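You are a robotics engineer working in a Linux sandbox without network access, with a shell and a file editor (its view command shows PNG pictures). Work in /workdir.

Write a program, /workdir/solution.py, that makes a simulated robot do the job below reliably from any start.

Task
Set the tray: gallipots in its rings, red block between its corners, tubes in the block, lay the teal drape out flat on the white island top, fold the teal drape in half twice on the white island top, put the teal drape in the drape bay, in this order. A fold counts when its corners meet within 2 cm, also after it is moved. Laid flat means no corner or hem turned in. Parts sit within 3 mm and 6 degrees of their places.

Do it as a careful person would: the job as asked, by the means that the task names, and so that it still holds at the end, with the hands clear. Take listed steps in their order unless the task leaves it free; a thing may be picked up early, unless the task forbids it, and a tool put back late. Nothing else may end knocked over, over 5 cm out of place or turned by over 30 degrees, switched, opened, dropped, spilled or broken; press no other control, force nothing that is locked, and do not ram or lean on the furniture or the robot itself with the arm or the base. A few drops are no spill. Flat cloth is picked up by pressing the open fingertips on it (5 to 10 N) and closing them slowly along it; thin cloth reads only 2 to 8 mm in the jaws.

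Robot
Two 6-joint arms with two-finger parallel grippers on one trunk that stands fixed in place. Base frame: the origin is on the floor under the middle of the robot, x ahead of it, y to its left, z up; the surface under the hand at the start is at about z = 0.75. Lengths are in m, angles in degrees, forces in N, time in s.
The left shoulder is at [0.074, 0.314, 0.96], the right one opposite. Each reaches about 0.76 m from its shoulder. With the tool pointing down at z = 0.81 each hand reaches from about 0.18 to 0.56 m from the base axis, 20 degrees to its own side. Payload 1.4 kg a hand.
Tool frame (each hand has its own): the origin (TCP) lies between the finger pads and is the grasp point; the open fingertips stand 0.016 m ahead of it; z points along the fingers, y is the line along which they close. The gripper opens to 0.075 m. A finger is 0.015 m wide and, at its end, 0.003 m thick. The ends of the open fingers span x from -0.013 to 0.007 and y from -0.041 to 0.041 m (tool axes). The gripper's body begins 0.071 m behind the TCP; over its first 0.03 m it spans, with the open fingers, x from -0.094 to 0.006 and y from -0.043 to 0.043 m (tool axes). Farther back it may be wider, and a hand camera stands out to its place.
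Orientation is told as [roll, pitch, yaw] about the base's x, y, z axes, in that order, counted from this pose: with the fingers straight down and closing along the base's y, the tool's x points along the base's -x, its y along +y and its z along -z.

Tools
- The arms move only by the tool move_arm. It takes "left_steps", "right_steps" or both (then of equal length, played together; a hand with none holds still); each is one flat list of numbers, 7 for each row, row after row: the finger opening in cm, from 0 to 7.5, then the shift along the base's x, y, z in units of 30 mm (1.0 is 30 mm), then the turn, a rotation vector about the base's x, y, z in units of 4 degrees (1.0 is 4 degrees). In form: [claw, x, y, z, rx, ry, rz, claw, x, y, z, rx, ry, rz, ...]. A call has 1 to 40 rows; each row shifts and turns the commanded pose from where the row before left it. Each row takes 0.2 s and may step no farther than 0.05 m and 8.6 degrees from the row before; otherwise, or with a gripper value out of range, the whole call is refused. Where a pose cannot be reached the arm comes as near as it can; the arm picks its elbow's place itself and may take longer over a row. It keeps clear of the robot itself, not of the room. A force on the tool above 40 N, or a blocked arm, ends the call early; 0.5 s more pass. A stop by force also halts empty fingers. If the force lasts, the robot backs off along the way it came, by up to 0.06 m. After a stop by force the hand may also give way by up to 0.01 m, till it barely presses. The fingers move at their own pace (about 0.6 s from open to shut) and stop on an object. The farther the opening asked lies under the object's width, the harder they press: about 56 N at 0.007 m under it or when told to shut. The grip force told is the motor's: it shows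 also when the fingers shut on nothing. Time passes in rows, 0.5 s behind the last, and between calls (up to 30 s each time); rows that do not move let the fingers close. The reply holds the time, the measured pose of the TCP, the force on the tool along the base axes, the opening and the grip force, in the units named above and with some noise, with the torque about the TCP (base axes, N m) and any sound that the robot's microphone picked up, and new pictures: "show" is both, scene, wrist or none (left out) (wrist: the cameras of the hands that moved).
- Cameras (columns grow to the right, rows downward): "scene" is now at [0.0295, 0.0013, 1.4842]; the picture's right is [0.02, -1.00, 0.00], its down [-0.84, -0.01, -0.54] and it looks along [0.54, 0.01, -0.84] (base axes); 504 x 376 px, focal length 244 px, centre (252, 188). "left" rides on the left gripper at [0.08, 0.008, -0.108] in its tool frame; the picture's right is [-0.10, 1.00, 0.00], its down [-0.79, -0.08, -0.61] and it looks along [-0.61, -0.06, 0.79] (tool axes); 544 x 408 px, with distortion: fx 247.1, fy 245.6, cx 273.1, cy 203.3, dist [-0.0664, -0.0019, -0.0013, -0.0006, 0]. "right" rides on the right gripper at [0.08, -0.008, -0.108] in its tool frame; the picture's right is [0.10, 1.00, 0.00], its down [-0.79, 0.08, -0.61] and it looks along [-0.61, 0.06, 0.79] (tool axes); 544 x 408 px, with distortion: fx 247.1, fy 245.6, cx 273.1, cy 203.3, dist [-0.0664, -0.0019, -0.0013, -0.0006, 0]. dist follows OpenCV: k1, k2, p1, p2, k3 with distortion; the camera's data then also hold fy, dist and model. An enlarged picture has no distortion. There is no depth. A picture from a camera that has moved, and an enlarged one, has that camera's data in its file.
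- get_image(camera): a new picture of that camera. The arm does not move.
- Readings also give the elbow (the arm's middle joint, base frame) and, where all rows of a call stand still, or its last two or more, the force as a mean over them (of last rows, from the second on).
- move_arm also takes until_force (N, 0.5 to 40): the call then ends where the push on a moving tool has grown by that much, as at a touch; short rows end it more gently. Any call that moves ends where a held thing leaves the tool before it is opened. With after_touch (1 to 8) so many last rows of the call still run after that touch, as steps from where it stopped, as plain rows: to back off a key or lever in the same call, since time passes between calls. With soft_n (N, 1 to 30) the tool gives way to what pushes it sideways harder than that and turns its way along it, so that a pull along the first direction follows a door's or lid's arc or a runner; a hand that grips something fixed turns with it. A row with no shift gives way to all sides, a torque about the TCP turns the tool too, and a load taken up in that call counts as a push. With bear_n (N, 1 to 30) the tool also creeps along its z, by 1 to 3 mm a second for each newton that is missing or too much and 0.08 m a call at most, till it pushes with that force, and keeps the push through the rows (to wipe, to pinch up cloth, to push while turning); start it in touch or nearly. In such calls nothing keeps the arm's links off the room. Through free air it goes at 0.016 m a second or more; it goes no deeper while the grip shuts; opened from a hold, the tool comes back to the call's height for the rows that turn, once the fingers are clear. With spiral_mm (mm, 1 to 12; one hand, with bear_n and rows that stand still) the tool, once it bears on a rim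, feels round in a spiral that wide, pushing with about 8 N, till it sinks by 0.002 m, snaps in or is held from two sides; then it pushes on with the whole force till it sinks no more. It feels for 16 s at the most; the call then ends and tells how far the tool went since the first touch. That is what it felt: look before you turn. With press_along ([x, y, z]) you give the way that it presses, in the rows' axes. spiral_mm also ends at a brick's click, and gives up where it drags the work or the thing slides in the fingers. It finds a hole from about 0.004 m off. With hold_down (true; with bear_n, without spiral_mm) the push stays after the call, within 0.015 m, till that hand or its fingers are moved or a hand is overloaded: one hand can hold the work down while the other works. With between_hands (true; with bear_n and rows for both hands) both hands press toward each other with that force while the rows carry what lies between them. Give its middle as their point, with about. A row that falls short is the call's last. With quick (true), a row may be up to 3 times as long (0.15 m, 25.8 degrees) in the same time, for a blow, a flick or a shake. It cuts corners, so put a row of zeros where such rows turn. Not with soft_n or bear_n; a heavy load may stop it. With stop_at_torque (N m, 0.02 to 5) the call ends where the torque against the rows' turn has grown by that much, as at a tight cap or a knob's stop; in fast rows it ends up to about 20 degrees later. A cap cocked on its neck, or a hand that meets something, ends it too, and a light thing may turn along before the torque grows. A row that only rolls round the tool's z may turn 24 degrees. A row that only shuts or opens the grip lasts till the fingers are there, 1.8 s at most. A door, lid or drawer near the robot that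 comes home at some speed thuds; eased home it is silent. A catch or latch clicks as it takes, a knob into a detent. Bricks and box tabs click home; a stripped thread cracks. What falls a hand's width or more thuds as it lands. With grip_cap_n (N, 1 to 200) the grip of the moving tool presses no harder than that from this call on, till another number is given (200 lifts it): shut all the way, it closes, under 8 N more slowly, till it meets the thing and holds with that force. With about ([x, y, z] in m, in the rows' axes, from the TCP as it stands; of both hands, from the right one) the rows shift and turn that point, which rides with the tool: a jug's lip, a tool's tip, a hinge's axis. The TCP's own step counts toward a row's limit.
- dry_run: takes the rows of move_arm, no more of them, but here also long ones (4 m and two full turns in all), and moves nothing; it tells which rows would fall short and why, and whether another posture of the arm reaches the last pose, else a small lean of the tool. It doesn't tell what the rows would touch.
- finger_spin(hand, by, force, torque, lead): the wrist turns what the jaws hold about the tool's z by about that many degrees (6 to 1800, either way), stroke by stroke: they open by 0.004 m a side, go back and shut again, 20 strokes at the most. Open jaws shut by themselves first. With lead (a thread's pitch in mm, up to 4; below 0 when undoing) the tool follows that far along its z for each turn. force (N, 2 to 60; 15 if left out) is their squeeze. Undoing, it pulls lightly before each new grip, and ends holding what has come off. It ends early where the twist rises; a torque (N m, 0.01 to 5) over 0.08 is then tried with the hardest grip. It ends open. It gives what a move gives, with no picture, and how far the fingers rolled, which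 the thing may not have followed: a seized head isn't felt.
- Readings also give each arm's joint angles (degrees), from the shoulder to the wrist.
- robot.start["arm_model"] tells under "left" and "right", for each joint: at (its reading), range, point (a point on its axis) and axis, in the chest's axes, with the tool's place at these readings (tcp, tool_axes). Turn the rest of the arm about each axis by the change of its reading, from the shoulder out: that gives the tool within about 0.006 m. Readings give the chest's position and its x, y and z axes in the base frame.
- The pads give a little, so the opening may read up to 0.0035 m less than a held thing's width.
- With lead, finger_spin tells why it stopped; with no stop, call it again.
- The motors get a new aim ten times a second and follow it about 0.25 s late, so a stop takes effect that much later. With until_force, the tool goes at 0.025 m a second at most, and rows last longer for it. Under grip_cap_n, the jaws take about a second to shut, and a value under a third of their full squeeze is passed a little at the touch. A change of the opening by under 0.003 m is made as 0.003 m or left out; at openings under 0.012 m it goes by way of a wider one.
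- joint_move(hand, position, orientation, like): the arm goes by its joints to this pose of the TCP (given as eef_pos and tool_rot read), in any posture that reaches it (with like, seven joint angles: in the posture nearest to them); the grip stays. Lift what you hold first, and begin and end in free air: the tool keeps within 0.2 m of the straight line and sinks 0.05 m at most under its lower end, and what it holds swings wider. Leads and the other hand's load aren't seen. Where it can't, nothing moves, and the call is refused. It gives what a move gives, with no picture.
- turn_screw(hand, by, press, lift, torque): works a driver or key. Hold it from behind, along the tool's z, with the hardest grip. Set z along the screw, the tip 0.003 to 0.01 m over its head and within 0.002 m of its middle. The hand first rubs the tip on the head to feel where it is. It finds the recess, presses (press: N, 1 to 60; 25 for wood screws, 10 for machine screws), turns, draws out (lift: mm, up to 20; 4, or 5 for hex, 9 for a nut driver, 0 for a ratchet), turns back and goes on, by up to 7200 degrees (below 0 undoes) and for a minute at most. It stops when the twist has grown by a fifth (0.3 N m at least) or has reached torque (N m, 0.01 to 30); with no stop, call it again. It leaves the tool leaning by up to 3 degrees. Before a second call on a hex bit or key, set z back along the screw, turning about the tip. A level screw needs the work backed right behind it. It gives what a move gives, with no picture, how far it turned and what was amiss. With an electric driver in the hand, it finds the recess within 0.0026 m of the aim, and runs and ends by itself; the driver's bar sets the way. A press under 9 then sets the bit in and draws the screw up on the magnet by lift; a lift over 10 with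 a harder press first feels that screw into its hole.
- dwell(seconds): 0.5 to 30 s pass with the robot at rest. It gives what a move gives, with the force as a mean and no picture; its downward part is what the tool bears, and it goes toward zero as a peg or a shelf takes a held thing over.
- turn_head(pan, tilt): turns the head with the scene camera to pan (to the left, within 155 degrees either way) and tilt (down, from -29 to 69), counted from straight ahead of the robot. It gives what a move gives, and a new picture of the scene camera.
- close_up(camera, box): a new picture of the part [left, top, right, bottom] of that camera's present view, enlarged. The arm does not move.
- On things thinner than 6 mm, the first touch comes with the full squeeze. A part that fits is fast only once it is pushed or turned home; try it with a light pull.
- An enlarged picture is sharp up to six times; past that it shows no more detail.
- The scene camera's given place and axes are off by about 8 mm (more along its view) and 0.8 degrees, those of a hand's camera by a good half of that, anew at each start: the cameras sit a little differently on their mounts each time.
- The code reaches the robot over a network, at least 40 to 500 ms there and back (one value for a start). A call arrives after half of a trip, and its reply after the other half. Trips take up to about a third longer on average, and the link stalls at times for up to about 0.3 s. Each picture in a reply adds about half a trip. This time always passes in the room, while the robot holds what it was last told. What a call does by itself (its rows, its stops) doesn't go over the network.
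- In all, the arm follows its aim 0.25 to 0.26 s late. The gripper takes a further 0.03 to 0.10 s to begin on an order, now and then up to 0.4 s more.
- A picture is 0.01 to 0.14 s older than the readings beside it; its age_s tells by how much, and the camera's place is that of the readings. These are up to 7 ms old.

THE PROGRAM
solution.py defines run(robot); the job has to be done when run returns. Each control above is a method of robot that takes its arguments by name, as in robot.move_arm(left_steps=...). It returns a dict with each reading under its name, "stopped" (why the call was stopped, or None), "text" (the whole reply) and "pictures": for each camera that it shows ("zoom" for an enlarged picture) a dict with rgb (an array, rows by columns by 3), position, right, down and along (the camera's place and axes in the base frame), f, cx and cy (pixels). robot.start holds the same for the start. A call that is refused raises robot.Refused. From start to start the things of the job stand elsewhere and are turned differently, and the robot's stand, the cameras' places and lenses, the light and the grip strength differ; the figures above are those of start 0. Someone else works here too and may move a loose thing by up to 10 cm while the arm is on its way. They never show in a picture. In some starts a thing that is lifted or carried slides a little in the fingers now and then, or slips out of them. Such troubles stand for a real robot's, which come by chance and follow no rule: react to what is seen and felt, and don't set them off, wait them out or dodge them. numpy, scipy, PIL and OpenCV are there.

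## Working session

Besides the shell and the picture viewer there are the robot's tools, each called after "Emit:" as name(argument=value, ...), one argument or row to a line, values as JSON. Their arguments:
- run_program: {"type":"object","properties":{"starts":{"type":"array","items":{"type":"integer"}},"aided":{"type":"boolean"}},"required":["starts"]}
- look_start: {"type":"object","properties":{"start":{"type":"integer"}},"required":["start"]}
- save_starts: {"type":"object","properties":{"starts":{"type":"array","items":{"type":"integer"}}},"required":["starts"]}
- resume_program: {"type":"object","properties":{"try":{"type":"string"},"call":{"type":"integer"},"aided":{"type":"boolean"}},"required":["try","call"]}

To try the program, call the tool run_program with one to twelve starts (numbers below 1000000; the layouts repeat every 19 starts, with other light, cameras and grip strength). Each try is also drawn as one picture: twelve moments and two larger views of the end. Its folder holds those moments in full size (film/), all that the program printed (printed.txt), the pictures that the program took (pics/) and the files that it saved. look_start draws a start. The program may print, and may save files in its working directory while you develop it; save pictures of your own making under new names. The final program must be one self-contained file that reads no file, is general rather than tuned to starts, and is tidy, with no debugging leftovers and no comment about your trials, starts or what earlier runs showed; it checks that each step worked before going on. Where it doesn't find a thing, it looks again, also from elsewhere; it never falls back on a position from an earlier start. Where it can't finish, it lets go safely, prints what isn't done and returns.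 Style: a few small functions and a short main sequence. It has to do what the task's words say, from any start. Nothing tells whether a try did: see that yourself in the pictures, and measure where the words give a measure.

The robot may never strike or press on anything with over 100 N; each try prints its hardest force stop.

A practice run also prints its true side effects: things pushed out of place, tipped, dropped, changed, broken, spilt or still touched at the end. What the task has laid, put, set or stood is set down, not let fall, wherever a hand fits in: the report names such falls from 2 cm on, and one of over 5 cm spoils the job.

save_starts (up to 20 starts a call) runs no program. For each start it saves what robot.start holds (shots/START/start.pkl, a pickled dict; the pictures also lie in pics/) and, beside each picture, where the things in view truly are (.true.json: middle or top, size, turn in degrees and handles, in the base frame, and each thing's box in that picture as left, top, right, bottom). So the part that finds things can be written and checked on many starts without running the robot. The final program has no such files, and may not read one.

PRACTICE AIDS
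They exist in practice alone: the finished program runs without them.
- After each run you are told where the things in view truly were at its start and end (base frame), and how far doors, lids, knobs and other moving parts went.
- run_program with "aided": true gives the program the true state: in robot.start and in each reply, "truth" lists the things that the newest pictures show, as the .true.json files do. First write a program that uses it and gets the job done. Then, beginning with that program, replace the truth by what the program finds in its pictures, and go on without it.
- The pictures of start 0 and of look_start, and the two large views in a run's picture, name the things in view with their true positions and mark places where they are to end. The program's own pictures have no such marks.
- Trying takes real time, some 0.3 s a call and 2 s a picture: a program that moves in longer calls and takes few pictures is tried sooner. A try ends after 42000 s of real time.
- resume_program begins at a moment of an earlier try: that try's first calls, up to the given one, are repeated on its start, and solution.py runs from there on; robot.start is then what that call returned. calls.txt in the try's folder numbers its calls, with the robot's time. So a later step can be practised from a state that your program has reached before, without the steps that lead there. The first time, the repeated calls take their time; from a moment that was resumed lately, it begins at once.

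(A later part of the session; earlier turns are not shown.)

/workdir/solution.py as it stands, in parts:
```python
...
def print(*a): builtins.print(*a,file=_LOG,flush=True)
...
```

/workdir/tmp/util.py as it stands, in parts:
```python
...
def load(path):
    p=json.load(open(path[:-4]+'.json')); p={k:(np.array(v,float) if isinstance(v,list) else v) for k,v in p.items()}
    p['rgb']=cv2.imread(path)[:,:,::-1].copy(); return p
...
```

```bash
cd /workdir; cat > dev/p1_base.py <<'E'
"""Sets the transfer tray, then spreads the teal drape, folds it twice and lays it in its bay."""
import cv2
import numpy as np
from scipy.optimize import least_squares
from scipy.spatial.transform import Rotation

TOP = 0.75                     # height of the island top
FLOOR = TOP + 0.004            # height of the tray's floor
UP = np.array([0.0, 0.0, 1.0])
FINGERS_DOWN = np.diag([-1.0, 1.0, -1.0])
OPEN = 0.075


class Failed(Exception):
    """A step did not work, and trying again has not helped."""


# ---------------------------------------------------------------- geometry

def turn(vector):
    return cv2.Rodrigues(np.asarray(vector, float))[0]


def turn_between(a, b):
    return Rotation.from_matrix(b[:3, :3] @ a[:3, :3].T).as_rotvec()


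def frame(origin, axes=np.eye(3)):
    pose = np.eye(4)
    pose[:3, :3], pose[:3, 3] = axes, origin
    return pose


def shifted(pose, shift, spin=(0, 0, 0)):
    """The pose moved, and turned about its own origin, in base axes."""
    return frame(pose[:3, 3] + shift, turn(spin) @ pose[:3, :3])


def gap(a, b):
    return np.r_[b[:3, 3] - a[:3, 3], turn_between(a, b)]


def placed(pose, points):
    return np.asarray(points, float) @ pose[:3, :3].T + pose[:3, 3]


def level(xy, z):
    return np.array([xy[0], xy[1], z])


def unit(vector):
    return vector / np.linalg.norm(vector, axis=-1, keepdims=True)


def heading(vector):
    return np.degrees(np.arctan2(vector[1], vector[0]))


def toward(yaw):
    return np.array([np.cos(np.radians(yaw)), np.sin(np.radians(yaw)), 0.0])


def wrapped(angle, period=360):
    return (angle + period / 2) % period - period / 2


def hand_pose(point, yaw, lean=0.0):
    """Tool pose with a level closing line, the fingers leaning towards yaw."""
    return frame(point, turn(UP * np.radians(yaw)) @ turn([0, -np.radians(lean), 0]) @ FINGERS_DOWN)


class View:
    """A picture with its camera: `told` is the camera's pose as read, `pose` the corrected one."""

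    def __init__(self, picture, correct):
        axes = np.stack([picture["right"], picture["down"], picture["along"]], axis=1)
        self.told = frame(picture["position"], Rotation.from_matrix(axes).as_matrix())
        self.correct = correct
        self.pose = correct(self.told)
        self.lens = np.array([[picture["f"], 0, picture["cx"] - 0.5],
                              [0, picture.get("fy", picture["f"]), picture["cy"] - 0.5], [0, 0, 1]])
        self.dist = np.array(picture.get("dist", np.zeros(5)), float)
        self.rgb = balanced(picture["rgb"])
        self.size = np.array(self.rgb.shape[1::-1])

    @property
    def origin(self):
        return self.pose[:3, 3]

    def project(self, points):
        local = placed(np.linalg.inv(self.pose), points)
        flat = local[..., :2] / np.maximum(local[..., 2:], 1e-3)
        x, y = np.moveaxis(np.clip(flat, -1.6, 1.6), -1, 0)
        k1, k2, p1, p2, k3 = self.dist
        r2 = x * x + y * y
        k = 1 + r2 * (k1 + r2 * (k2 + r2 * k3))
        bent = [x * k + 2 * p1 * x * y + p2 * (r2 + 2 * x * x), y * k + 2 * p2 * x * y + p1 * (r2 + 2 * y * y)]
        return np.stack(bent, axis=-1) * self.lens.diagonal()[:2] + self.lens[:2, 2]

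    def local_rays(self, pixels):
        pixels = np.asarray(pixels, float).reshape(-1, 1, 2)
        if not len(pixels):
            return np.zeros((0, 3))
        flat = cv2.undistortPointsIter(pixels, self.lens, self.dist, None, None, (3, 20, 1e-6))[:, 0]
        return np.c_[flat, np.ones(len(flat))]

    def rays(self, pixels):
        return self.local_rays(pixels) @ self.pose[:3, :3].T

    def on_level(self, pixels, z):
        return meet_level(self.origin, self.rays(pixels), z)

    def shows(self, pixels, margin=3):
        return np.all((pixels > margin) & (pixels < self.size - 1 - margin), axis=-1)

    def sample(self, image, points):
        return sample(image, self.project(points))


def meet_level(origin, rays, z):
    return origin + rays * ((z - origin[2]) / np.minimum(rays[:, 2], -1e-6))[:, None]


def sample(image, pixels):
    """Image values at fractional pixels, which come as rows by columns by 2."""
    pixels = pixels.astype(np.float32)
    return cv2.remap(image, pixels[..., 0], pixels[..., 1], cv2.INTER_LINEAR, borderMode=cv2.BORDER_REPLICATE)


def balanced(rgb):
    """The picture without its colour cast, judged from the pixels that are nearly grey."""
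    some = rgb[::4, ::4].reshape(-1, 3).astype(np.float32)
    some = some[(some.max(1) < 250) & (some.min(1) > 0.55 * some.max(1)) & (some.min(1) > 50)]
    cast = np.median(some / some.mean(1, keepdims=True), axis=0) if len(some) > 50 else np.ones(3)
    return (rgb / cast).astype(np.float32)


# ---------------------------------------------------------------- arms

JOINTS = [0, 1, 3, 4, 5, 6]                                    # the third reading is no joint
FRICTION = np.radians([0.2, 0.55, 0.45, 0.45, 0.4, 0.35])      # how far a moving joint trails its aim
STIFFNESS = np.array([80.0, 80, 80, 20, 10, 10])               # N m / rad
ELBOW_BENT = np.radians(32)


class Arm:
    """Kinematics of one arm, with the errors of its joint readings and of its camera's mount."""

    def __init__(self, side, start):
        model, chest = start["arm_model"][side], np.array(start["chest position"])
        self.side = side
        self.zero = np.radians(model["at"])[JOINTS]
        self.limits = np.radians(model["range"])[JOINTS] + np.radians([4, -4])
        self.limits[2, 0] = ELBOW_BENT
        self.points = np.array(model["point"])[JOINTS] + chest
        self.axes = unit(np.array(model["axis"])[JOINTS])
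        self.tool = frame(model["tcp"] + chest, Rotation.from_matrix(np.transpose(model["tool_axes"])).as_matrix())
        self.offsets, self.mount = np.zeros(6), np.zeros(6)
        self.lead = np.array([-FRICTION, FRICTION])   # aim minus angle, turning down and up
        self.way = np.zeros(6)
        self.read(start)
        self.aim, self.opening = self.angles, OPEN

    def read(self, reply):
        axes = Rotation.from_euler("xyz", reply[self.side + "_tool_rot"], degrees=True).as_matrix()
        told = frame(reply[self.side + "_eef_pos"], axes @ FINGERS_DOWN)
        self.angles = np.radians(reply[self.side + "_joint angles"])[JOINTS]
        pose, jacobian = self.forward(self.angles)
        weight = np.array([1, 1, 1, 0.1, 0.1, 0.1])
        self.angles = self.angles + damped_solve(jacobian * weight[:, None], gap(pose, told) * weight, 0.05)
        self.told = told
        self.width = reply[self.side + "_width"]
        self.force = np.array(reply[self.side + "_contact_force"])

    def forward(self, angles):
        """Tool pose and Jacobian at these joint angles."""
        chain, points, axes = np.eye(4), [], []
        for point, axis, angle in zip(self.points, self.axes, angles - self.zero):
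            points.append(placed(chain, point))
            axes.append(chain[:3, :3] @ axis)
            spin = turn(axis * angle)
            chain = chain @ frame(point - spin @ point, spin)
        pose = chain @ self.tool
        return pose, np.vstack([np.cross(axes, pose[:3, 3] - points).T, np.transpose(axes)])

    def solve(self, pose, angles=None):
        """Joint readings that put the tool at this true pose, and whether they reach it."""
        if angles is None:
            swing = np.radians(self.bearing(pose[:3, 3])) * self.axes[0, 2]
            angles = np.r_[swing, np.radians([25, 95, 50, 90, 0])]
        weight = np.array([1, 1, 1, 0.2, 0.2, 0.2])
        for _ in range(30):
            now, jacobian = self.forward(angles + self.offsets)
            error = gap(now, pose) * weight
            if np.linalg.norm(error) < 5e-5:
                break
            step = damped_solve(jacobian * weight[:, None], error, 0.01)
            angles = np.clip(angles + step * min(1, 0.4 / np.abs(step).max()), *self.limits.T)
        return angles, np.linalg.norm(error) < 1e-3

    def reaches(self, *poses):
        return all(self.solve(pose)[1] for pose in poses)

    def bearing(self, point):
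        return heading(point - self.points[0])

    def true_tool(self, angles, told, offsets):
        return self.forward(angles + offsets)[0] @ np.linalg.inv(self.forward(angles)[0]) @ told

    @property
    def pose(self):
        return self.true_tool(self.angles, self.told, self.offsets)

    @property
    def point(self):
        return self.pose[:3, 3]

    def camera_correction(self):
        """A function from the camera's told pose to its true one, for the present posture."""
        angles, told = self.angles, self.told

        def correct(camera, errors=None):
            errors = np.r_[self.offsets, self.mount] if errors is None else errors
            on_tool = shifted(np.linalg.inv(told) @ camera, errors[6:9], errors[9:])
            return self.true_tool(angles, told, errors[:6]) @ on_tool
        return correct

    def aims(self, poses, push):
        """Joint aims that follow the poses, leading friction and pushing with the given force."""
        angles, aims = self.angles, []
        for pose in poses:
            before, angles = angles, self.solve(pose, angles)[0]
            self.way = np.clip(self.way + (angles - before) / np.radians(0.06), -1, 1)
            lead = (self.lead[0] * (1 - self.way) + self.lead[1] * (1 + self.way)) / 2
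            aims.append(angles + lead + self.forward(angles)[1][:3].T @ push / STIFFNESS)
        self.goal = angles
        return aims

    def learn_lead(self):
        short = np.clip(self.goal - self.angles, -0.01, 0.01) * 0.6
        self.lead += np.outer([1, 0], short * (self.way < -0.5)) + np.outer([0, 1], short * (self.way > 0.5))
        self.lead = np.clip(self.lead, np.array([-3 * FRICTION, -FRICTION]), np.array([FRICTION, 3 * FRICTION]))

    def row(self, aim, opening):
        step = gap(self.forward(self.aim)[0], self.forward(aim)[0])
        self.aim = aim
        return [opening * 100, *(step[:3] / 0.03), *(np.degrees(step[3:]) / 4)]


def damped_solve(matrix, wanted, damping):
    return matrix.T @ np.linalg.solve(matrix @ matrix.T + damping ** 2 * np.eye(len(wanted)), wanted)


def steps_needed(a, b, shift, degrees):
    step = gap(a, b)
    return max(1, int(np.ceil(max(np.linalg.norm(step[:3]) / shift, np.degrees(np.linalg.norm(step[3:])) / degrees))))


class Rig:
    """The robot: moves its arms along true poses and takes pictures with corrected cameras."""

    def __init__(self, robot):
        self.robot = robot
        self.left, self.right = self.arms = [Arm(side, robot.start) for side in ("left", "right")]
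        self.head_errors = np.zeros(6)
        self.scene = self.view(robot.start["pictures"]["scene"])

    def view(self, picture, arm=None):
        return View(picture, arm.camera_correction() if arm else self.correct_head)

    def correct_head(self, camera, errors=None):
        errors = self.head_errors if errors is None else errors
        return camera @ frame(errors[:3], turn(errors[3:]))

    def call(self, tool, **arguments):
        reply = getattr(self.robot, tool)(**arguments)
        for arm in self.arms:
            if arm.side + "_eef_pos" in reply:
                arm.read(reply)
        return reply

    def look(self, arm=None):
        """A whole picture from this arm's camera, or from the head's."""
        camera = arm.side if arm else "scene"
        view = self.view(self.call("get_image", camera=camera)["pictures"][camera], arm)
        if not arm:
            self.scene = view
        return view

    def zoom(self, points):
        """A picture from the head's camera, enlarged to hold these points."""
        pixels, size = self.scene.project(points), self.scene.size
        half = size / 2 * np.clip((np.ptp(pixels, axis=0) / size).max(), 1 / 6, 1)
        middle = np.clip((pixels.min(0) + pixels.max(0)) / 2, half, size - half)
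        box = [int(round(edge)) for edge in (*(middle - half), *(middle + half))]
        return self.view(self.call("close_up", camera="scene", box=box)["pictures"]["zoom"])

    def play(self, aims, openings=None, **options):
        """Sends the arms through joint aims; returns why they were stopped, or None."""
        rows = {arm: [] for arm in aims}
        for index in range(len(next(iter(aims.values())))):
            ends = {arm: (arm.aim, aims[arm][index]) for arm in aims}
            parts = max(steps_needed(arm.forward(a)[0], arm.forward(b)[0], 0.047, 8) for arm, (a, b) in ends.items())
            for arm, (a, b) in ends.items():
                opening = openings[arm][index] if openings else arm.opening
                rows[arm] += [arm.row(a + (b - a) * (part + 1) / parts, opening) for part in range(parts)]
                arm.opening = opening
        for first in range(0, len(next(iter(rows.values()))), 40):
            steps = {arm.side + "_steps": np.ravel(rows[arm][first:first + 40]).tolist() for arm in aims}
            stopped = self.call("move_arm", **steps, **options)["stopped"]
            if stopped:
                for arm in aims:
                    arm.aim, arm.way = arm.angles, np.zeros(6)
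                return stopped
        return None

    def move(self, paths, speed=0.18, push=(0, 0, 0), learn=True, **options):
        """Takes each arm in straight lines through its poses, all in step."""
        last, poses = {arm: arm.pose for arm in paths}, {arm: [] for arm in paths}
        for index in range(len(next(iter(paths.values())))):
            count = max(steps_needed(last[arm], paths[arm][index], speed * 0.2, 6) for arm in paths)
            for arm in paths:
                step = gap(last[arm], paths[arm][index])
                poses[arm] += [shifted(last[arm], step[:3] * part, step[3:] * part)
                               for part in np.arange(1, count + 1) / count]
                last[arm] = paths[arm][index]
        stopped = self.play({arm: arm.aims(poses[arm], np.array(push)) for arm in paths}, **options)
        if learn and not stopped and not np.any(push):
            for arm in paths:
                arm.learn_lead()
        return stopped

    def settle(self, poses, within=0.001, tries=4):
        """Repeats a move until friction leaves the tools no farther off than that."""
        for _ in range(tries):
            off = {arm: [pose] for arm, pose in poses.items() if np.linalg.norm(pose[:3, 3] - arm.point) > within}
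            if not off or self.move(off):
                break

    def grip(self, arms, opening, steps=1, **options):
        openings = {arm: np.linspace(arm.opening, opening, steps + 1)[1:] for arm in arms}
        return self.play({arm: [arm.aim] * steps for arm in arms}, openings, **options)

E
cat > dev/p2_calib.py <<'E'

# ---------------------------------------------------------------- outlines and shapes

def colours(view, blur=0.7):
    return cv2.split(cv2.GaussianBlur(view.rgb, (0, 0), blur))


def grown(mask, pixels):
    return cv2.dilate(mask.astype(np.uint8), np.ones((3, 3)), iterations=int(pixels)) > 0


def blobs(mask, least=10):
    """The connected parts of a mask, largest first."""
    count, labels, stats, _ = cv2.connectedComponentsWithStats(mask.astype(np.uint8))
    areas = stats[1:, cv2.CC_STAT_AREA]
    return [labels == index + 1 for index in np.argsort(-areas)[:40] if areas[index] >= least]


def pixels_of(mask):
    return np.argwhere(mask)[:, ::-1]


def outline(view, mask, shade):
    """Pixels round a mask, each moved to where the shade rises most steeply outwards."""
    contours = cv2.findContours(mask.astype(np.uint8), cv2.RETR_LIST, cv2.CHAIN_APPROX_NONE)[0]
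    pixels = np.vstack([contour[:, 0] for contour in contours if len(contour) > 10] + [np.zeros((0, 2), int)])
    if not len(pixels):
        return pixels
    pixels = pixels[::1 + len(pixels) // 1500]
    soft = cv2.GaussianBlur(mask.astype(np.float32), (0, 0), 1.2)
    slope = np.stack([cv2.Sobel(soft, -1, 1, 0), cv2.Sobel(soft, -1, 0, 1)], axis=-1)
    out = -unit(slope[pixels[:, 1], pixels[:, 0]] + 1e-6)
    steps = np.arange(-2.5, 4.1, 0.25)
    profile = sample(shade, pixels[:, None] + out[:, None] * steps[:, None])
    rise = profile[:, 4:] - profile[:, :-4]
    best, top = rise.argmax(1), rise.max(1)
    weight = np.maximum(rise - 0.6 * top[:, None], 0) * (np.abs(np.arange(rise.shape[1]) - best[:, None]) < 7)
    pixels = pixels + out * (weight @ steps[2:-2] / (weight.sum(1) + 1e-9))[:, None]
    return pixels[(top > 6) & (best > 0) & (best < rise.shape[1] - 1) & view.shows(pixels)]


def box_distance(x, y, half_x, half_y):
    dx, dy = np.abs(x) - half_x, np.abs(y) - half_y
    return np.hypot(np.maximum(dx, 0), np.maximum(dy, 0)) + np.minimum(np.maximum(dx, dy), 0)


def robust_fit(misses, start, scales):
    """Least squares that heeds outliers less and less."""
    for scale in scales:
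        fit = least_squares(misses, start, loss="cauchy", f_scale=scale, max_nfev=25)
        start = fit.x
    return fit


# ---------------------------------------------------------------- the tray's blue marks

# The tray's frame lies on its floor, in the middle of the row of marks, x towards the drape bay.
RINGS = np.array([[0, 0.092, 0], [0, 0.020, 0]])
CORNERS = np.array([0, -0.076, 0])
MARK_HEIGHT = 0.006
BAY = np.array([0.186, 0, 0])
TRAY_RIM = np.array([[-0.057, 0.13, 0.016], [-0.057, -0.13, 0.016], [0.313, -0.13, 0.016], [0.313, 0.13, 0.016]])


def marks_distance(points):
    """Distance of tray points from the rings and corners, which both widen towards their tops."""
    x, y, z = points.T
    flare = 0.0016 * np.maximum(0, 2 * z / MARK_HEIGHT - 1)
    radius = np.minimum(*[np.hypot(x, y - ring[1]) for ring in RINGS])
    x, y = np.abs(x) - 0.0205, np.abs(y - CORNERS[1]) - 0.0351
    wall, leg = (0.0032 - flare) / 2, 0.00685
    return np.minimum.reduce([np.maximum(radius - 0.02565, 0.02142 + flare - radius),
                              box_distance(x + wall, y + leg, wall, leg), box_distance(x + leg, y + wall, leg, wall)])


def marks_misses(camera, rays):
    """How far rays from a camera, posed in the tray's frame, are from grazing the marks."""
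    rays = rays @ camera[:3, :3].T
    return np.min([marks_distance(meet_level(camera[:3, 3], rays, z)) for z in np.linspace(0, MARK_HEIGHT, 5)], axis=0)


def blue_mask(view):
    red, green, blue = colours(view)
    blueness = (blue - red) / (blue + red + 8)
    sure = (blueness > 0.28) & (blue > green * 1.15) & (blue - red > 20)
    maybe = ((blueness > 0.17) & (blue > green * 1.05)) | (red < 22)
    return cv2.morphologyEx((maybe & grown(sure, max(3, view.lens[0, 0] / 60))).astype(np.uint8),
                            cv2.MORPH_CLOSE, np.ones((3, 3))) > 0


def tray_frame(place):
    return frame(level(place, FLOOR), turn(UP * place[2]))


def search_tray(view):
    """Where a picture shows the marks, as x, y and turn, or None."""
    red, green, blue = colours(view, 0.5)
    points = view.on_level(pixels_of((blue - red > 0.2 * (blue + red)) & (blue > green * 1.08) & (blue > 40)),
                           FLOOR + MARK_HEIGHT / 2)
    points = points[(points[:, 0] < 0.7) & (np.abs(points[:, 1]) < 0.6)]
    if len(points) < 30:
        return None
    points = points[::1 + len(points) // 300]
    points = points[np.linalg.norm(points - np.median(points, axis=0), axis=1) < 0.2]

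    def misses(place):
        return np.maximum(marks_distance(placed(np.linalg.inv(tray_frame(place)), points)) + 0.001, 0)
    middle = np.median(points, axis=0)
    guesses = [np.r_[middle[:2] - toward(yaw + 90)[:2] * along, np.radians(yaw)]
               for yaw in range(-45, 46, 5) for along in np.arange(-0.02, 0.09, 0.005)]
    fit = robust_fit(misses, min(guesses, key=lambda place: np.minimum(misses(place), 0.008).sum()), [0.003])
    return fit.x if np.median(misses(fit.x)) < 0.003 else None


def sight_marks(view, tray, doubt=0.03, hidden=None):
    """The camera's pose in the tray's frame and the weight of that finding, or None."""
    pixels = outline(view, blue_mask(view), view.rgb[..., 0] * 0.8 + view.rgb[..., 1] * 0.2)
    if hidden is not None:
        pixels = pixels[~hidden[tuple(np.round(pixels).astype(int).T[::-1])]]
    guess, rays = np.linalg.inv(tray) @ view.pose, view.local_rays(pixels)
    near = marks_distance(meet_level(guess[:3, 3], rays @ guess[:3, :3].T, 0.003)) < doubt + 0.005
    rays = rays[near]
    if len(rays) < 120:
        return None

    def camera(twist):
        return frame(twist[:3], turn(twist[3:])) @ guess

    def misses(twist, skip=1):
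        return np.r_[marks_misses(camera(twist), rays[::skip]), twist[3:] * 0.0003 / doubt * 0.2]
    grid = np.arange(-doubt, doubt + 1e-6, 0.005) if doubt > 0.005 else [0]
    starts = sorted(([x, y, 0, 0, 0, 0] for x in grid for y in grid),
                    key=lambda twist: np.minimum(np.abs(misses(np.array(twist), 8)), 0.008).sum())
    rough = min((robust_fit(lambda twist: misses(twist, 4), start, [0.003, 0.001]) for start in starts[:3]),
                key=lambda fit: fit.cost)
    fit = robust_fit(misses, rough.x, [0.0004])
    if np.median(np.abs(fit.fun)) > 0.0005:
        return None
    spread = np.linalg.inv(fit.jac.T @ fit.jac + 1e-9 * np.eye(6)) * 0.0008 ** 2
    return camera(fit.x), spread


def sight_fingertips(view, arm):
    """Rays to the two open fingertips in the camera's axes, or None."""
    shade, tips = cv2.GaussianBlur(view.rgb.max(2), (0, 0), 0.7), []
    for column, row in view.project(placed(arm.pose, FINGERTIPS)).astype(int):
        part = cv2.resize(shade[row - 35:row + 45, column - 30:column + 30], None, fx=4, fy=4,
                          interpolation=cv2.INTER_CUBIC)
        dark, bright = np.percentile(part[-40:], 15), np.median(part[:60])
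        finger = [blob for blob in blobs(part < dark + 0.4 * (bright - dark)) if blob[-1].any()]
        if bright < 2 * dark or not finger:
            return None
        columns, rows = pixels_of(finger[0]).T
        tips.append([column - 30.4 + columns[rows < rows.min() + 8].mean() / 4, row - 35.4 + rows.min() / 4])
    return unit(view.local_rays(tips))


FINGERTIPS = np.array([[0.003, 0.0392, 0.0155], [0.003, -0.0392, 0.0155]])
ARM_DOUBT = np.r_[np.radians([0.4, 0.5, 0.7, 3, 3, 3]), [0.005] * 3, np.radians([0.45] * 3)]
HEAD_DOUBT = np.r_[0.006, 0.006, 0.012, np.radians([0.8] * 3)]
SIGHT_DOUBT = np.r_[[0.0007] * 3, np.radians([0.2] * 3)]


def calibrate(rig, place, sightings, fingertips):
    """Finds the tray's place and the errors of arms and cameras that agree with all sightings."""
    owners = {rig.left: slice(3, 15), rig.right: slice(15, 27), None: slice(27, 33)}
    doubts = np.r_[ARM_DOUBT, ARM_DOUBT, HEAD_DOUBT]
    weights = [np.linalg.cholesky(np.linalg.inv(spread + np.diag(SIGHT_DOUBT ** 2))).T for *_, spread in sightings]

    def misses(values):
        found = [values[3:] / doubts]
        for (arm, view, camera, _), weight in zip(sightings, weights):
            twist = np.linalg.inv(tray_frame(values)) @ view.correct(view.told, values[owners[arm]])
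            found.append(weight @ gap(np.eye(4), twist @ np.linalg.inv(camera)))
        for arm, on_tool, rays in fingertips:
            mount = values[owners[arm]][6:]
            expected = placed(np.linalg.inv(shifted(on_tool, mount[:3], mount[3:])), FINGERTIPS)
            found.append(np.ravel(unit(expected) - rays) / 0.003)
        return np.concatenate(found)
    values = least_squares(misses, np.r_[place, np.zeros(30)], loss="soft_l1", f_scale=2, x_scale=0.01).x
    for arm in rig.arms:
        arm.offsets, arm.mount = np.split(values[owners[arm]], 2)
    rig.head_errors = values[owners[None]]
    rig.scene.pose = rig.correct_head(rig.scene.told)
    return tray_frame(values)


def rest_pose(arm):
    side = np.sign(arm.points[0, 1])
    return hand_pose([0.17, side * 0.50, 0.94], side * 30)


def viewing_pose(arm, point, yaw, lean, distance):
    """A hand pose from which the camera sees the point above the fingertips."""
    pose = hand_pose(point, yaw, lean)
    eye, sight = np.array([0.08, 0, -0.108]), unit(np.array([-0.22, 0, 0.97]))
    return shifted(pose, -pose[:3, :3] @ (eye + sight * distance))


def get_bearings(rig):
    """Finds the tray, and learns from its marks how the cameras and the hands really stand."""
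    rig.move({arm: [shifted(arm.pose, UP * (0.95 - arm.point[2])), rest_pose(arm)] for arm in rig.arms})
    for pan, tilt in ((-6, 58), (15, 55), (-25, 55), (0, 45)):
        rig.scene = rig.view(rig.call("turn_head", pan=pan, tilt=tilt)["pictures"]["scene"])
        place = search_tray(rig.scene)
        if place is not None:
            break
    else:
        raise Failed("the tray's marks were not found")
    tray, sightings, fingertips = tray_frame(place), [], []
    view = rig.zoom(placed(tray, [[-0.04, 0.14, 0], [0.04, -0.14, 0]]))
    seen = sight_marks(view, tray, 0.015)
    if not seen:
        raise Failed("the tray's marks were not made out")
    sightings.append((None, view, *seen))
    for arm, views in ((rig.left, [(-35, 15), (25, 5), (0, 25), (-15, 10), (10, 18)]),
                       (rig.right, [(45, 20), (10, 20), (25, 28), (60, 25), (0, 12)])):
        wanted = len(sightings) + 3
        for yaw, lean in views:
            poses = [viewing_pose(arm, placed(tray, [0, y, 0]), yaw, lean, 0.23) for y in (0, -0.03, -0.06, -0.09)]
            rig.move({arm: [next((pose for pose in poses if arm.reaches(pose)), poses[-1])]})
            view = rig.look(arm)
            seen, tips = sight_marks(view, tray), sight_fingertips(view, arm)
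            if seen:
                sightings.append((arm, view, *seen))
            if tips is not None:
                fingertips.append((arm, np.linalg.inv(arm.told) @ view.told, tips))
            if len(sightings) == wanted:
                break
        if len(sightings) < wanted - 1:
            raise Failed(f"the {arm.side} hand's camera did not find the tray's marks")
        rig.move({arm: [rest_pose(arm)]})
    return calibrate(rig, place, sightings, fingertips)

E
cat > dev/dbg.py <<'E'

# ---- development only
import builtins, pickle, time
np.set_printoptions(precision=4,suppress=True,linewidth=200)
_LOG=open("log.txt","w")
def log(*a): builtins.print(*a,file=_LOG,flush=True)
TRUTH={}
_call=Rig.call
_N=[0]
_T=[time.process_time()]
def call(self,tool,**kw):
    cpu=time.process_time()-_T[0]
    r=_call(self,tool,**kw); _N[0]+=1; _T[0]=time.process_time()
    if r.get('truth'):
        names={t['name'] for t in r['truth']}
        for n in names: TRUTH[n]=[t for t in r['truth'] if t['name']==n]
    s=f"#{_N[0]} {tool} t={r.get('time')}"+(f" cpu={cpu:.1f}" if cpu>1 else '')
    for a in self.arms:
        if a.side+'_steps' in kw:
            e=''
            if hasattr(a,'goal'): e='err '+str(((a.forward(a.angles)[0]-a.forward(a.goal)[0])[:3,3]*1000).round(1))
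            s+=f" | {a.side[0]} n={len(kw[a.side+'_steps'])//7} at {a.point} {e} F{a.force} w={a.width} g={r[a.side+'_grasp_force']}"
    s+=' '+str({k:v for k,v in kw.items() if not k.endswith('_steps')} or '')
    extra=[l for l in r['text'].split('\n') if not l.startswith(('time','left_','right_','chest','head','left joints','right joints')) and 'times; it has' not in l]
    log(s,*extra)
    return r
Rig.call=call
_view=Rig.view
VIEWS=[]
def view(self,picture,arm=None):
    v=_view(self,picture,arm); v.n=_N[0]
    pickle.dump(dict(n=_N[0],picture={k:x for k,x in picture.items()},pose=v.pose,side=arm and arm.side,tool=arm.pose if arm else None,width=arm.width if arm else None,arms=[a.pose for a in self.arms]),open(f'view_{_N[0]:03d}.pkl','wb'))
    return v
Rig.view=view
def dump(rig,name,**extra):
    pickle.dump(dict(arms=[{k:v for k,v in a.__dict__.items()} for a in rig.arms],head=rig.head_errors,scene=(rig.scene.told,rig.scene.lens),n=_N[0],**extra),open(name+'.pkl','wb'))
    log('DUMP',name,'at call',_N[0])
def drape_truth(rig):
    t=TRUTH.get('teal drape')
    if t: log('DRAPE',{k:v for k,v in t[0].items() if k not in('name','corners')}); return np.array(t[0]['own_corners'])
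E
cat > dev/e5.py <<'E'
def run(robot):
    rig=Rig(robot)
    tray=get_bearings(rig)
    log('tray',tray[:3,3],heading(tray[:3,0]),TRUTH['transfer tray'][0]['centre'])
    for a in rig.arms: log(a.side,np.degrees(a.offsets),a.mount[:3]*1000,np.degrees(a.mount[3:]))
    log('head',rig.head_errors[:3]*1000,np.degrees(rig.head_errors[3:]))
    arm=rig.left; rng=np.random.default_rng(0)
    for k in range(5):
        p=hand_pose(placed(tray,[0,rng.uniform(-0.08,0.09),0.05]),rng.uniform(-40,20),rng.uniform(0,20))
        rig.move({arm:[shifted(p,UP*0.05),p]}); log('settle'); rig.settle({arm:p},0.0005)
        v=rig.look(arm); s=sight_marks(v,tray,0.005)
        if s: d=gap(np.eye(4),np.linalg.inv(tray)@v.pose@np.linalg.inv(s[0])); log('MODEL ERR',d[:3]*1000,np.degrees(d[3:]))
        p=shifted(p,np.r_[rng.uniform(-0.003,0.003,2),0]); log('nudge'); rig.settle({arm:p},0.0005)
    rig.grip([arm],0); rig.look(arm); rig.grip([arm],OPEN); rig.look(arm)
    rig.move({arm:[shifted(arm.pose,UP*0.08),rest_pose(arm)]})
    arm=rig.right
    for p,lean in (([0.27,-0.6,0],0),([0.62,-0.3,0],28)):
        p=np.array(p)+[tray[0,3]-0.3,tray[1,3]-0.18,TOP+0.016]
        if lean: p[0]=0.64
        P=hand_pose(p,arm.bearing(p),lean)
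        rig.move({arm:[shifted(P,UP*0.1),shifted(P,UP*0.02)]}); rig.grip([arm],0)
        rig.move({arm:[shifted(P,UP*0.003)]},speed=0.04)
        for F in (2,5,10,15,5):
            rig.move({arm:[shifted(P,-UP*0.001)]},push=-UP*F); log('PUSH',F,np.degrees(arm.angles-arm.aim),arm.forward(arm.angles)[1][2])
        rig.move({arm:[shifted(P,UP*0.1)]})
E
cat > b.sh <<'E'
#!/bin/bash
# development build: parts + debug hooks + experiment
cd /workdir; cat dev/p[0-9]_*.py dev/dbg.py "$@" > solution.py; python3 -m py_compile solution.py && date
E
chmod +x b.sh; ./b.sh dev/e5.py
python3 - <<'E'
import pickle,time
exec(open('dev/p1_base.py').read()+open('dev/p2_calib.py').read())
for i in range(19):
    s=pickle.load(open(f'shots/{i}/start.pkl','rb'))
    class R: start=s
    rig=Rig(R); t=time.time(); p=search_tray(rig.scene); print(i,p if p is None else p.round(3),round(time.time()-t,2),end='; ')
tray=tray_frame([0.3,0.23,0])
for arm, views in ((rig.left, [(-35, 15), (25, 5), (0, 25), (-15, 10), (10, 18)]),(rig.right, [(45, 20), (10, 20), (25, 28), (60, 25), (0, 12)])):
    print(arm.reaches(rest_pose(arm)))
    for yaw,lean in views:
        poses = [viewing_pose(arm, placed(tray, [0, y, 0]), yaw, lean, 0.23) for y in (0, -0.03, -0.06, -0.09)]
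        print(poses[0][:3,3].round(3),[arm.reaches(p) for p in poses])
E
```

```text
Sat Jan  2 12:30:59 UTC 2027
0 None 0.0; 1 [0.301 0.236 0.023] 0.04; 2 [0.31  0.126 0.007] 0.04; 3 None 0.0; 4 None 0.0; 5 [0.338 0.285 0.083] 0.04; 6 [0.354 0.311 0.068] 0.04; 7 [ 0.345  0.22  -0.001] 0.04; 8 None 0.01; 9 [0.349 0.088 0.611] 0.04; 10 None 0.01; 11 None 0.01; 12 [0.298 0.226 0.013] 0.04; 13 [ 0.314  0.228 -0.005] 0.04; 14 None 0.01; 15 None 0.05; 16 None 0.01; 17 [0.286 0.187 0.021] 0.04; 18 [0.355 0.195 0.614] 0.04; True
[0.298 0.231 0.874] [True, True, True, True]
[0.317 0.238 0.872] [True, True, True, True]
[0.277 0.23  0.872] [True, True, True, True]
[0.308 0.228 0.874] [True, True, True, True]
[0.292 0.229 0.874] [True, True, True, True]
True
[0.291 0.221 0.873] [False, True, True, True]
[0.288 0.228 0.873] [False, False, True, True]
[0.274 0.218 0.87 ] [True, True, True, True]
[0.289 0.21  0.872] [True, True, True, True]
[0.304 0.23  0.874] [False, False, False, True]
```

```bash
cd /workdir; python3 - <<'E'
s=open('dev/p2_calib.py').read()
a=s.index('def search_tray'); b=s.index('def sight_marks')
s=s[:a]+'''def grid_of(xs, ys, z):
    return np.stack([*np.meshgrid(xs, ys, indexing="ij"), np.full((len(xs), len(ys)), z)], axis=-1)


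def search_tray(view):
    """Where a whole picture shows the marks, as x, y and turn, or None."""
    red, _, blue = colours(view, 0.5)
    grid = grid_of(np.arange(0.1, 0.75, 0.002), np.arange(-0.5, 0.65, 0.002), FLOOR + MARK_HEIGHT / 2)
    blueness = view.sample(np.clip((blue - red) / (blue + red + 30), 0, 0.3), grid)
    patch = grid_of(np.arange(-35, 36) * 0.002, np.arange(-70, 71) * 0.002, 0.0)
    best = (0.45, None)
    for yaw in np.radians(np.arange(-30, 31, 3)):
        marks = marks_distance(patch.reshape(-1, 3) @ turn(UP * yaw)).reshape(patch.shape[:2]) < 0.0005
        match = cv2.matchTemplate(blueness, cv2.GaussianBlur(marks.astype(np.float32), (0, 0), 1.3),
                                  cv2.TM_CCOEFF_NORMED)
        row, column = np.unravel_index(match.argmax(), match.shape)
        if match.max() > best[0]:
            best = (match.max(), np.r_[grid[row + 35, column + 70, :2], yaw])
    return best[1]


'''+s[b:]
open('dev/p2_calib.py','w').write(s)
E
python3 - <<'E'
import pickle,time
exec(open('dev/p1_base.py').read()+open('dev/p2_calib.py').read().replace('return best[1]','return best'))
for i in range(19):
    s=pickle.load(open(f'shots/{i}/start.pkl','rb'))
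    class R: start=s
    rig=Rig(R); t=time.time(); sc,p=search_tray(rig.scene); print(i,round(float(sc),2),p if p is None else p.round(3),round(time.time()-t,2),end='; ')
E
./b.sh dev/e5.py
```

```text
0 0.88 [0.3   0.178 0.   ] 0.13; 1 0.88 [0.302 0.166 0.   ] 0.11; 2 0.94 [0.31  0.126 0.   ] 0.11; 3 0.79 [0.348 0.214 0.   ] 0.11; 4 0.91 [0.362 0.116 0.   ] 0.11; 5 0.8 [0.338 0.216 0.   ] 0.1; 6 0.9 [0.354 0.238 0.   ] 0.11; 7 0.86 [0.346 0.22  0.   ] 0.1; 8 0.89 [0.296 0.176 0.   ] 0.11; 9 0.88 [0.298 0.074 0.   ] 0.11; 10 0.91 [0.372 0.126 0.   ] 0.11; 11 0.87 [0.304 0.226 0.   ] 0.11; 12 0.86 [0.298 0.226 0.   ] 0.11; 13 0.93 [0.314 0.228 0.   ] 0.11; 14 0.91 [0.306 0.06  0.   ] 0.11; 15 0.92 [0.3   0.072 0.   ] 0.11; 16 0.86 [0.302 0.18  0.   ] 0.11; 17 0.91 [0.286 0.188 0.   ] 0.11; 18 0.9 [0.304 0.18  0.   ] 0.11; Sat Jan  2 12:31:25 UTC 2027
```

Emit:
run_program(
  starts=[3,14],
  aided=true,
)

```text
start 3: the program crashed; ended at 40 s after 20 calls; force stops 0; side effects: none; picture: runs/007_start3/film.png
truly, at the start (base frame, m): steel gallipot middle [0.314, 0.423, 0.765], turned 122.0 degrees; steel gallipot middle [0.399, 0.449, 0.765], turned -63.0 degrees; red tube block middle [0.531, 0.421, 0.764], turned -99.0 degrees; flushing tube middle [0.629, 0.447, 0.794], turned -86.0 degrees; flushing tube middle [0.673, 0.45, 0.794], turned -86.0 degrees; teal drape middle [0.429, -0.178, 0.756], its own corners [[0.363, -0.015, 0.751], [0.259, -0.352, 0.751], [0.479, -0.318, 0.751], [0.58, 0.004, 0.751]], 47% lying open; white island top top [0.525, -0.115, 0.75], turned -90.0 degrees; drape bay top [0.536, 0.23, 0.754], turned -90.0 degrees; transfer tray middle [0.478, 0.23, 0.76], turned -90.0 degrees; island labels drawer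 middle [0.41, 0.165, 0.617], slid to 0.0 (shut 0.0, open 0.361)
truly, at the end (base frame, m): steel gallipot middle [0.314, 0.423, 0.765], turned 122.0 degrees; steel gallipot middle [0.399, 0.449, 0.765], turned -63.0 degrees; red tube block middle [0.531, 0.421, 0.764], turned -99.0 degrees; flushing tube middle [0.629, 0.447, 0.794], turned -86.0 degrees; flushing tube middle [0.673, 0.45, 0.794], turned -86.0 degrees; teal drape middle [0.429, -0.178, 0.756], its own corners [[0.363, -0.015, 0.751], [0.259, -0.352, 0.751], [0.479, -0.318, 0.751], [0.58, 0.004, 0.751]], 47% lying open; white island top top [0.525, -0.115, 0.75], turned -90.0 degrees; drape bay top [0.536, 0.23, 0.754], turned -90.0 degrees; transfer tray middle [0.478, 0.23, 0.76], turned -90.0 degrees; island labels drawer middle [0.41, 0.165, 0.617], slid to 0.0 (shut 0.0, open 0.361); island tissue drawer middle [0.402, 0.165, 0.428], slid to 0.0 (shut 0.0, open 0.361)
truly, parts that move: island labels drawer slides from 0 (shut) to 361 (open) mm: 0 at the start, 0 to 0 on the way, 0 at the end; island denuding drawer slides from 0 (shut) to 361 (open) mm: 0 at the start, 0 to 0 on the way, 0 at the end; yellow carry incubator lid turns from 0 (shut) to 95 (open) degrees: -0 at the start, -0 to -0 on the way, -0 at the end; island tissue drawer slides from 0 (shut) to 361 (open) mm: 0 at the start, 0 to 0 on the way, 0 at the end
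Traceback (most recent call last):
  File "solution.py", line 621, in run
    tray=get_bearings(rig)
  File "solution.py", line 575, in get_bearings
    raise Failed(f"the {arm.side} hand's camera did not find the tray's marks")
<run_path>.Failed: the right hand's camera did not find the tray's marks

start 14: the program crashed; ended at 21 s after 13 calls; force stops 0; side effects: none; picture: runs/007_start14/film.png
truly, at the start (base frame, m): steel gallipot middle [0.297, 0.261, 0.765], turned -72.0 degrees; steel gallipot middle [0.381, 0.255, 0.765], turned 105.0 degrees; red tube block middle [0.491, 0.275, 0.764], turned -83.0 degrees; flushing tube middle [0.564, 0.294, 0.794], turned -93.0 degrees; flushing tube middle [0.608, 0.292, 0.794], turned -93.0 degrees; teal drape middle [0.379, -0.332, 0.756], its own corners [[0.26, -0.202, 0.751], [0.279, -0.554, 0.751], [0.473, -0.445, 0.751], [0.458, -0.109, 0.751]], 47% lying open; white island top top [0.475, -0.265, 0.75], turned -90.0 degrees; drape bay top [0.486, 0.08, 0.754], turned -90.0 degrees; transfer tray middle [0.428, 0.08, 0.76], turned -90.0 degrees; island labels drawer middle [0.36, 0.015, 0.617], slid to 0.0 (shut 0.0, open 0.361); white tube stand middle [0.586, 0.293, 0.763], turned -93.0 degrees
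truly, at the end (base frame, m): steel gallipot middle [0.297, 0.261, 0.765], turned -72.0 degrees; steel gallipot middle [0.381, 0.255, 0.765], turned 105.0 degrees; red tube block middle [0.491, 0.275, 0.764], turned -83.0 degrees; flushing tube middle [0.564, 0.294, 0.794], turned -93.0 degrees; flushing tube middle [0.608, 0.292, 0.794], turned -93.0 degrees; teal drape middle [0.379, -0.332, 0.756], its own corners [[0.26, -0.202, 0.751], [0.279, -0.554, 0.751], [0.473, -0.445, 0.751], [0.458, -0.109, 0.751]], 47% lying open; white island top top [0.475, -0.265, 0.75], turned -90.0 degrees; drape bay top [0.486, 0.08, 0.754], turned -90.0 degrees; transfer tray middle [0.428, 0.08, 0.76], turned -90.0 degrees; white tube stand middle [0.586, 0.293, 0.763], turned -93.0 degrees; island labels drawer middle [0.36, 0.015, 0.617], slid to 0.0 (shut 0.0, open 0.361); island denuding drawer middle [0.36, -0.595, 0.617], slid to 0.0 (shut 0.0, open 0.361)
truly, parts that move: island labels drawer slides from 0 (shut) to 361 (open) mm: 0 at the start, 0 to 0 on the way, 0 at the end; island denuding drawer slides from 0 (shut) to 361 (open) mm: 0 at the start, 0 to 0 on the way, 0 at the end; island tissue drawer slides from 0 (shut) to 361 (open) mm: 0 at the start, 0 to 0 on the way, 0 at the end
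Traceback (most recent call last):
  File "solution.py", line 621, in run
    tray=get_bearings(rig)
  File "solution.py", line 565, in get_bearings
    rig.move({arm: [next((pose for pose in poses if arm.reaches(pose)), poses[-1])]})
    ~~~~~~~~^^^^^^^^^^^^^^^^^^^^^^^^^^^^^^^^^^^^^^^^^^^^^^^^^^^^^^^^^^^^^^^^^^^^^^^^^
  File "solution.py", line 327, in move
    stopped = self.play({arm: arm.aims(poses[arm], np.array(push)) for arm in paths}, **options)
  File "solution.py", line 310, in play
    stopped = self.call("move_arm", **steps, **options)["stopped"]
              ~~~~~~~~~^^^^^^^^^^^^^^^^^^^^^^^^^^^^^^^^
  File "solution.py", line 591, in call
    r=_call(self,tool,**kw); _N[0]+=1; _T[0]=time.process_time()
  File "solution.py", line 276, in call
    reply = getattr(self.robot, tool)(**arguments)
Refused: row 1 steps farther than a row can; nothing moved
```

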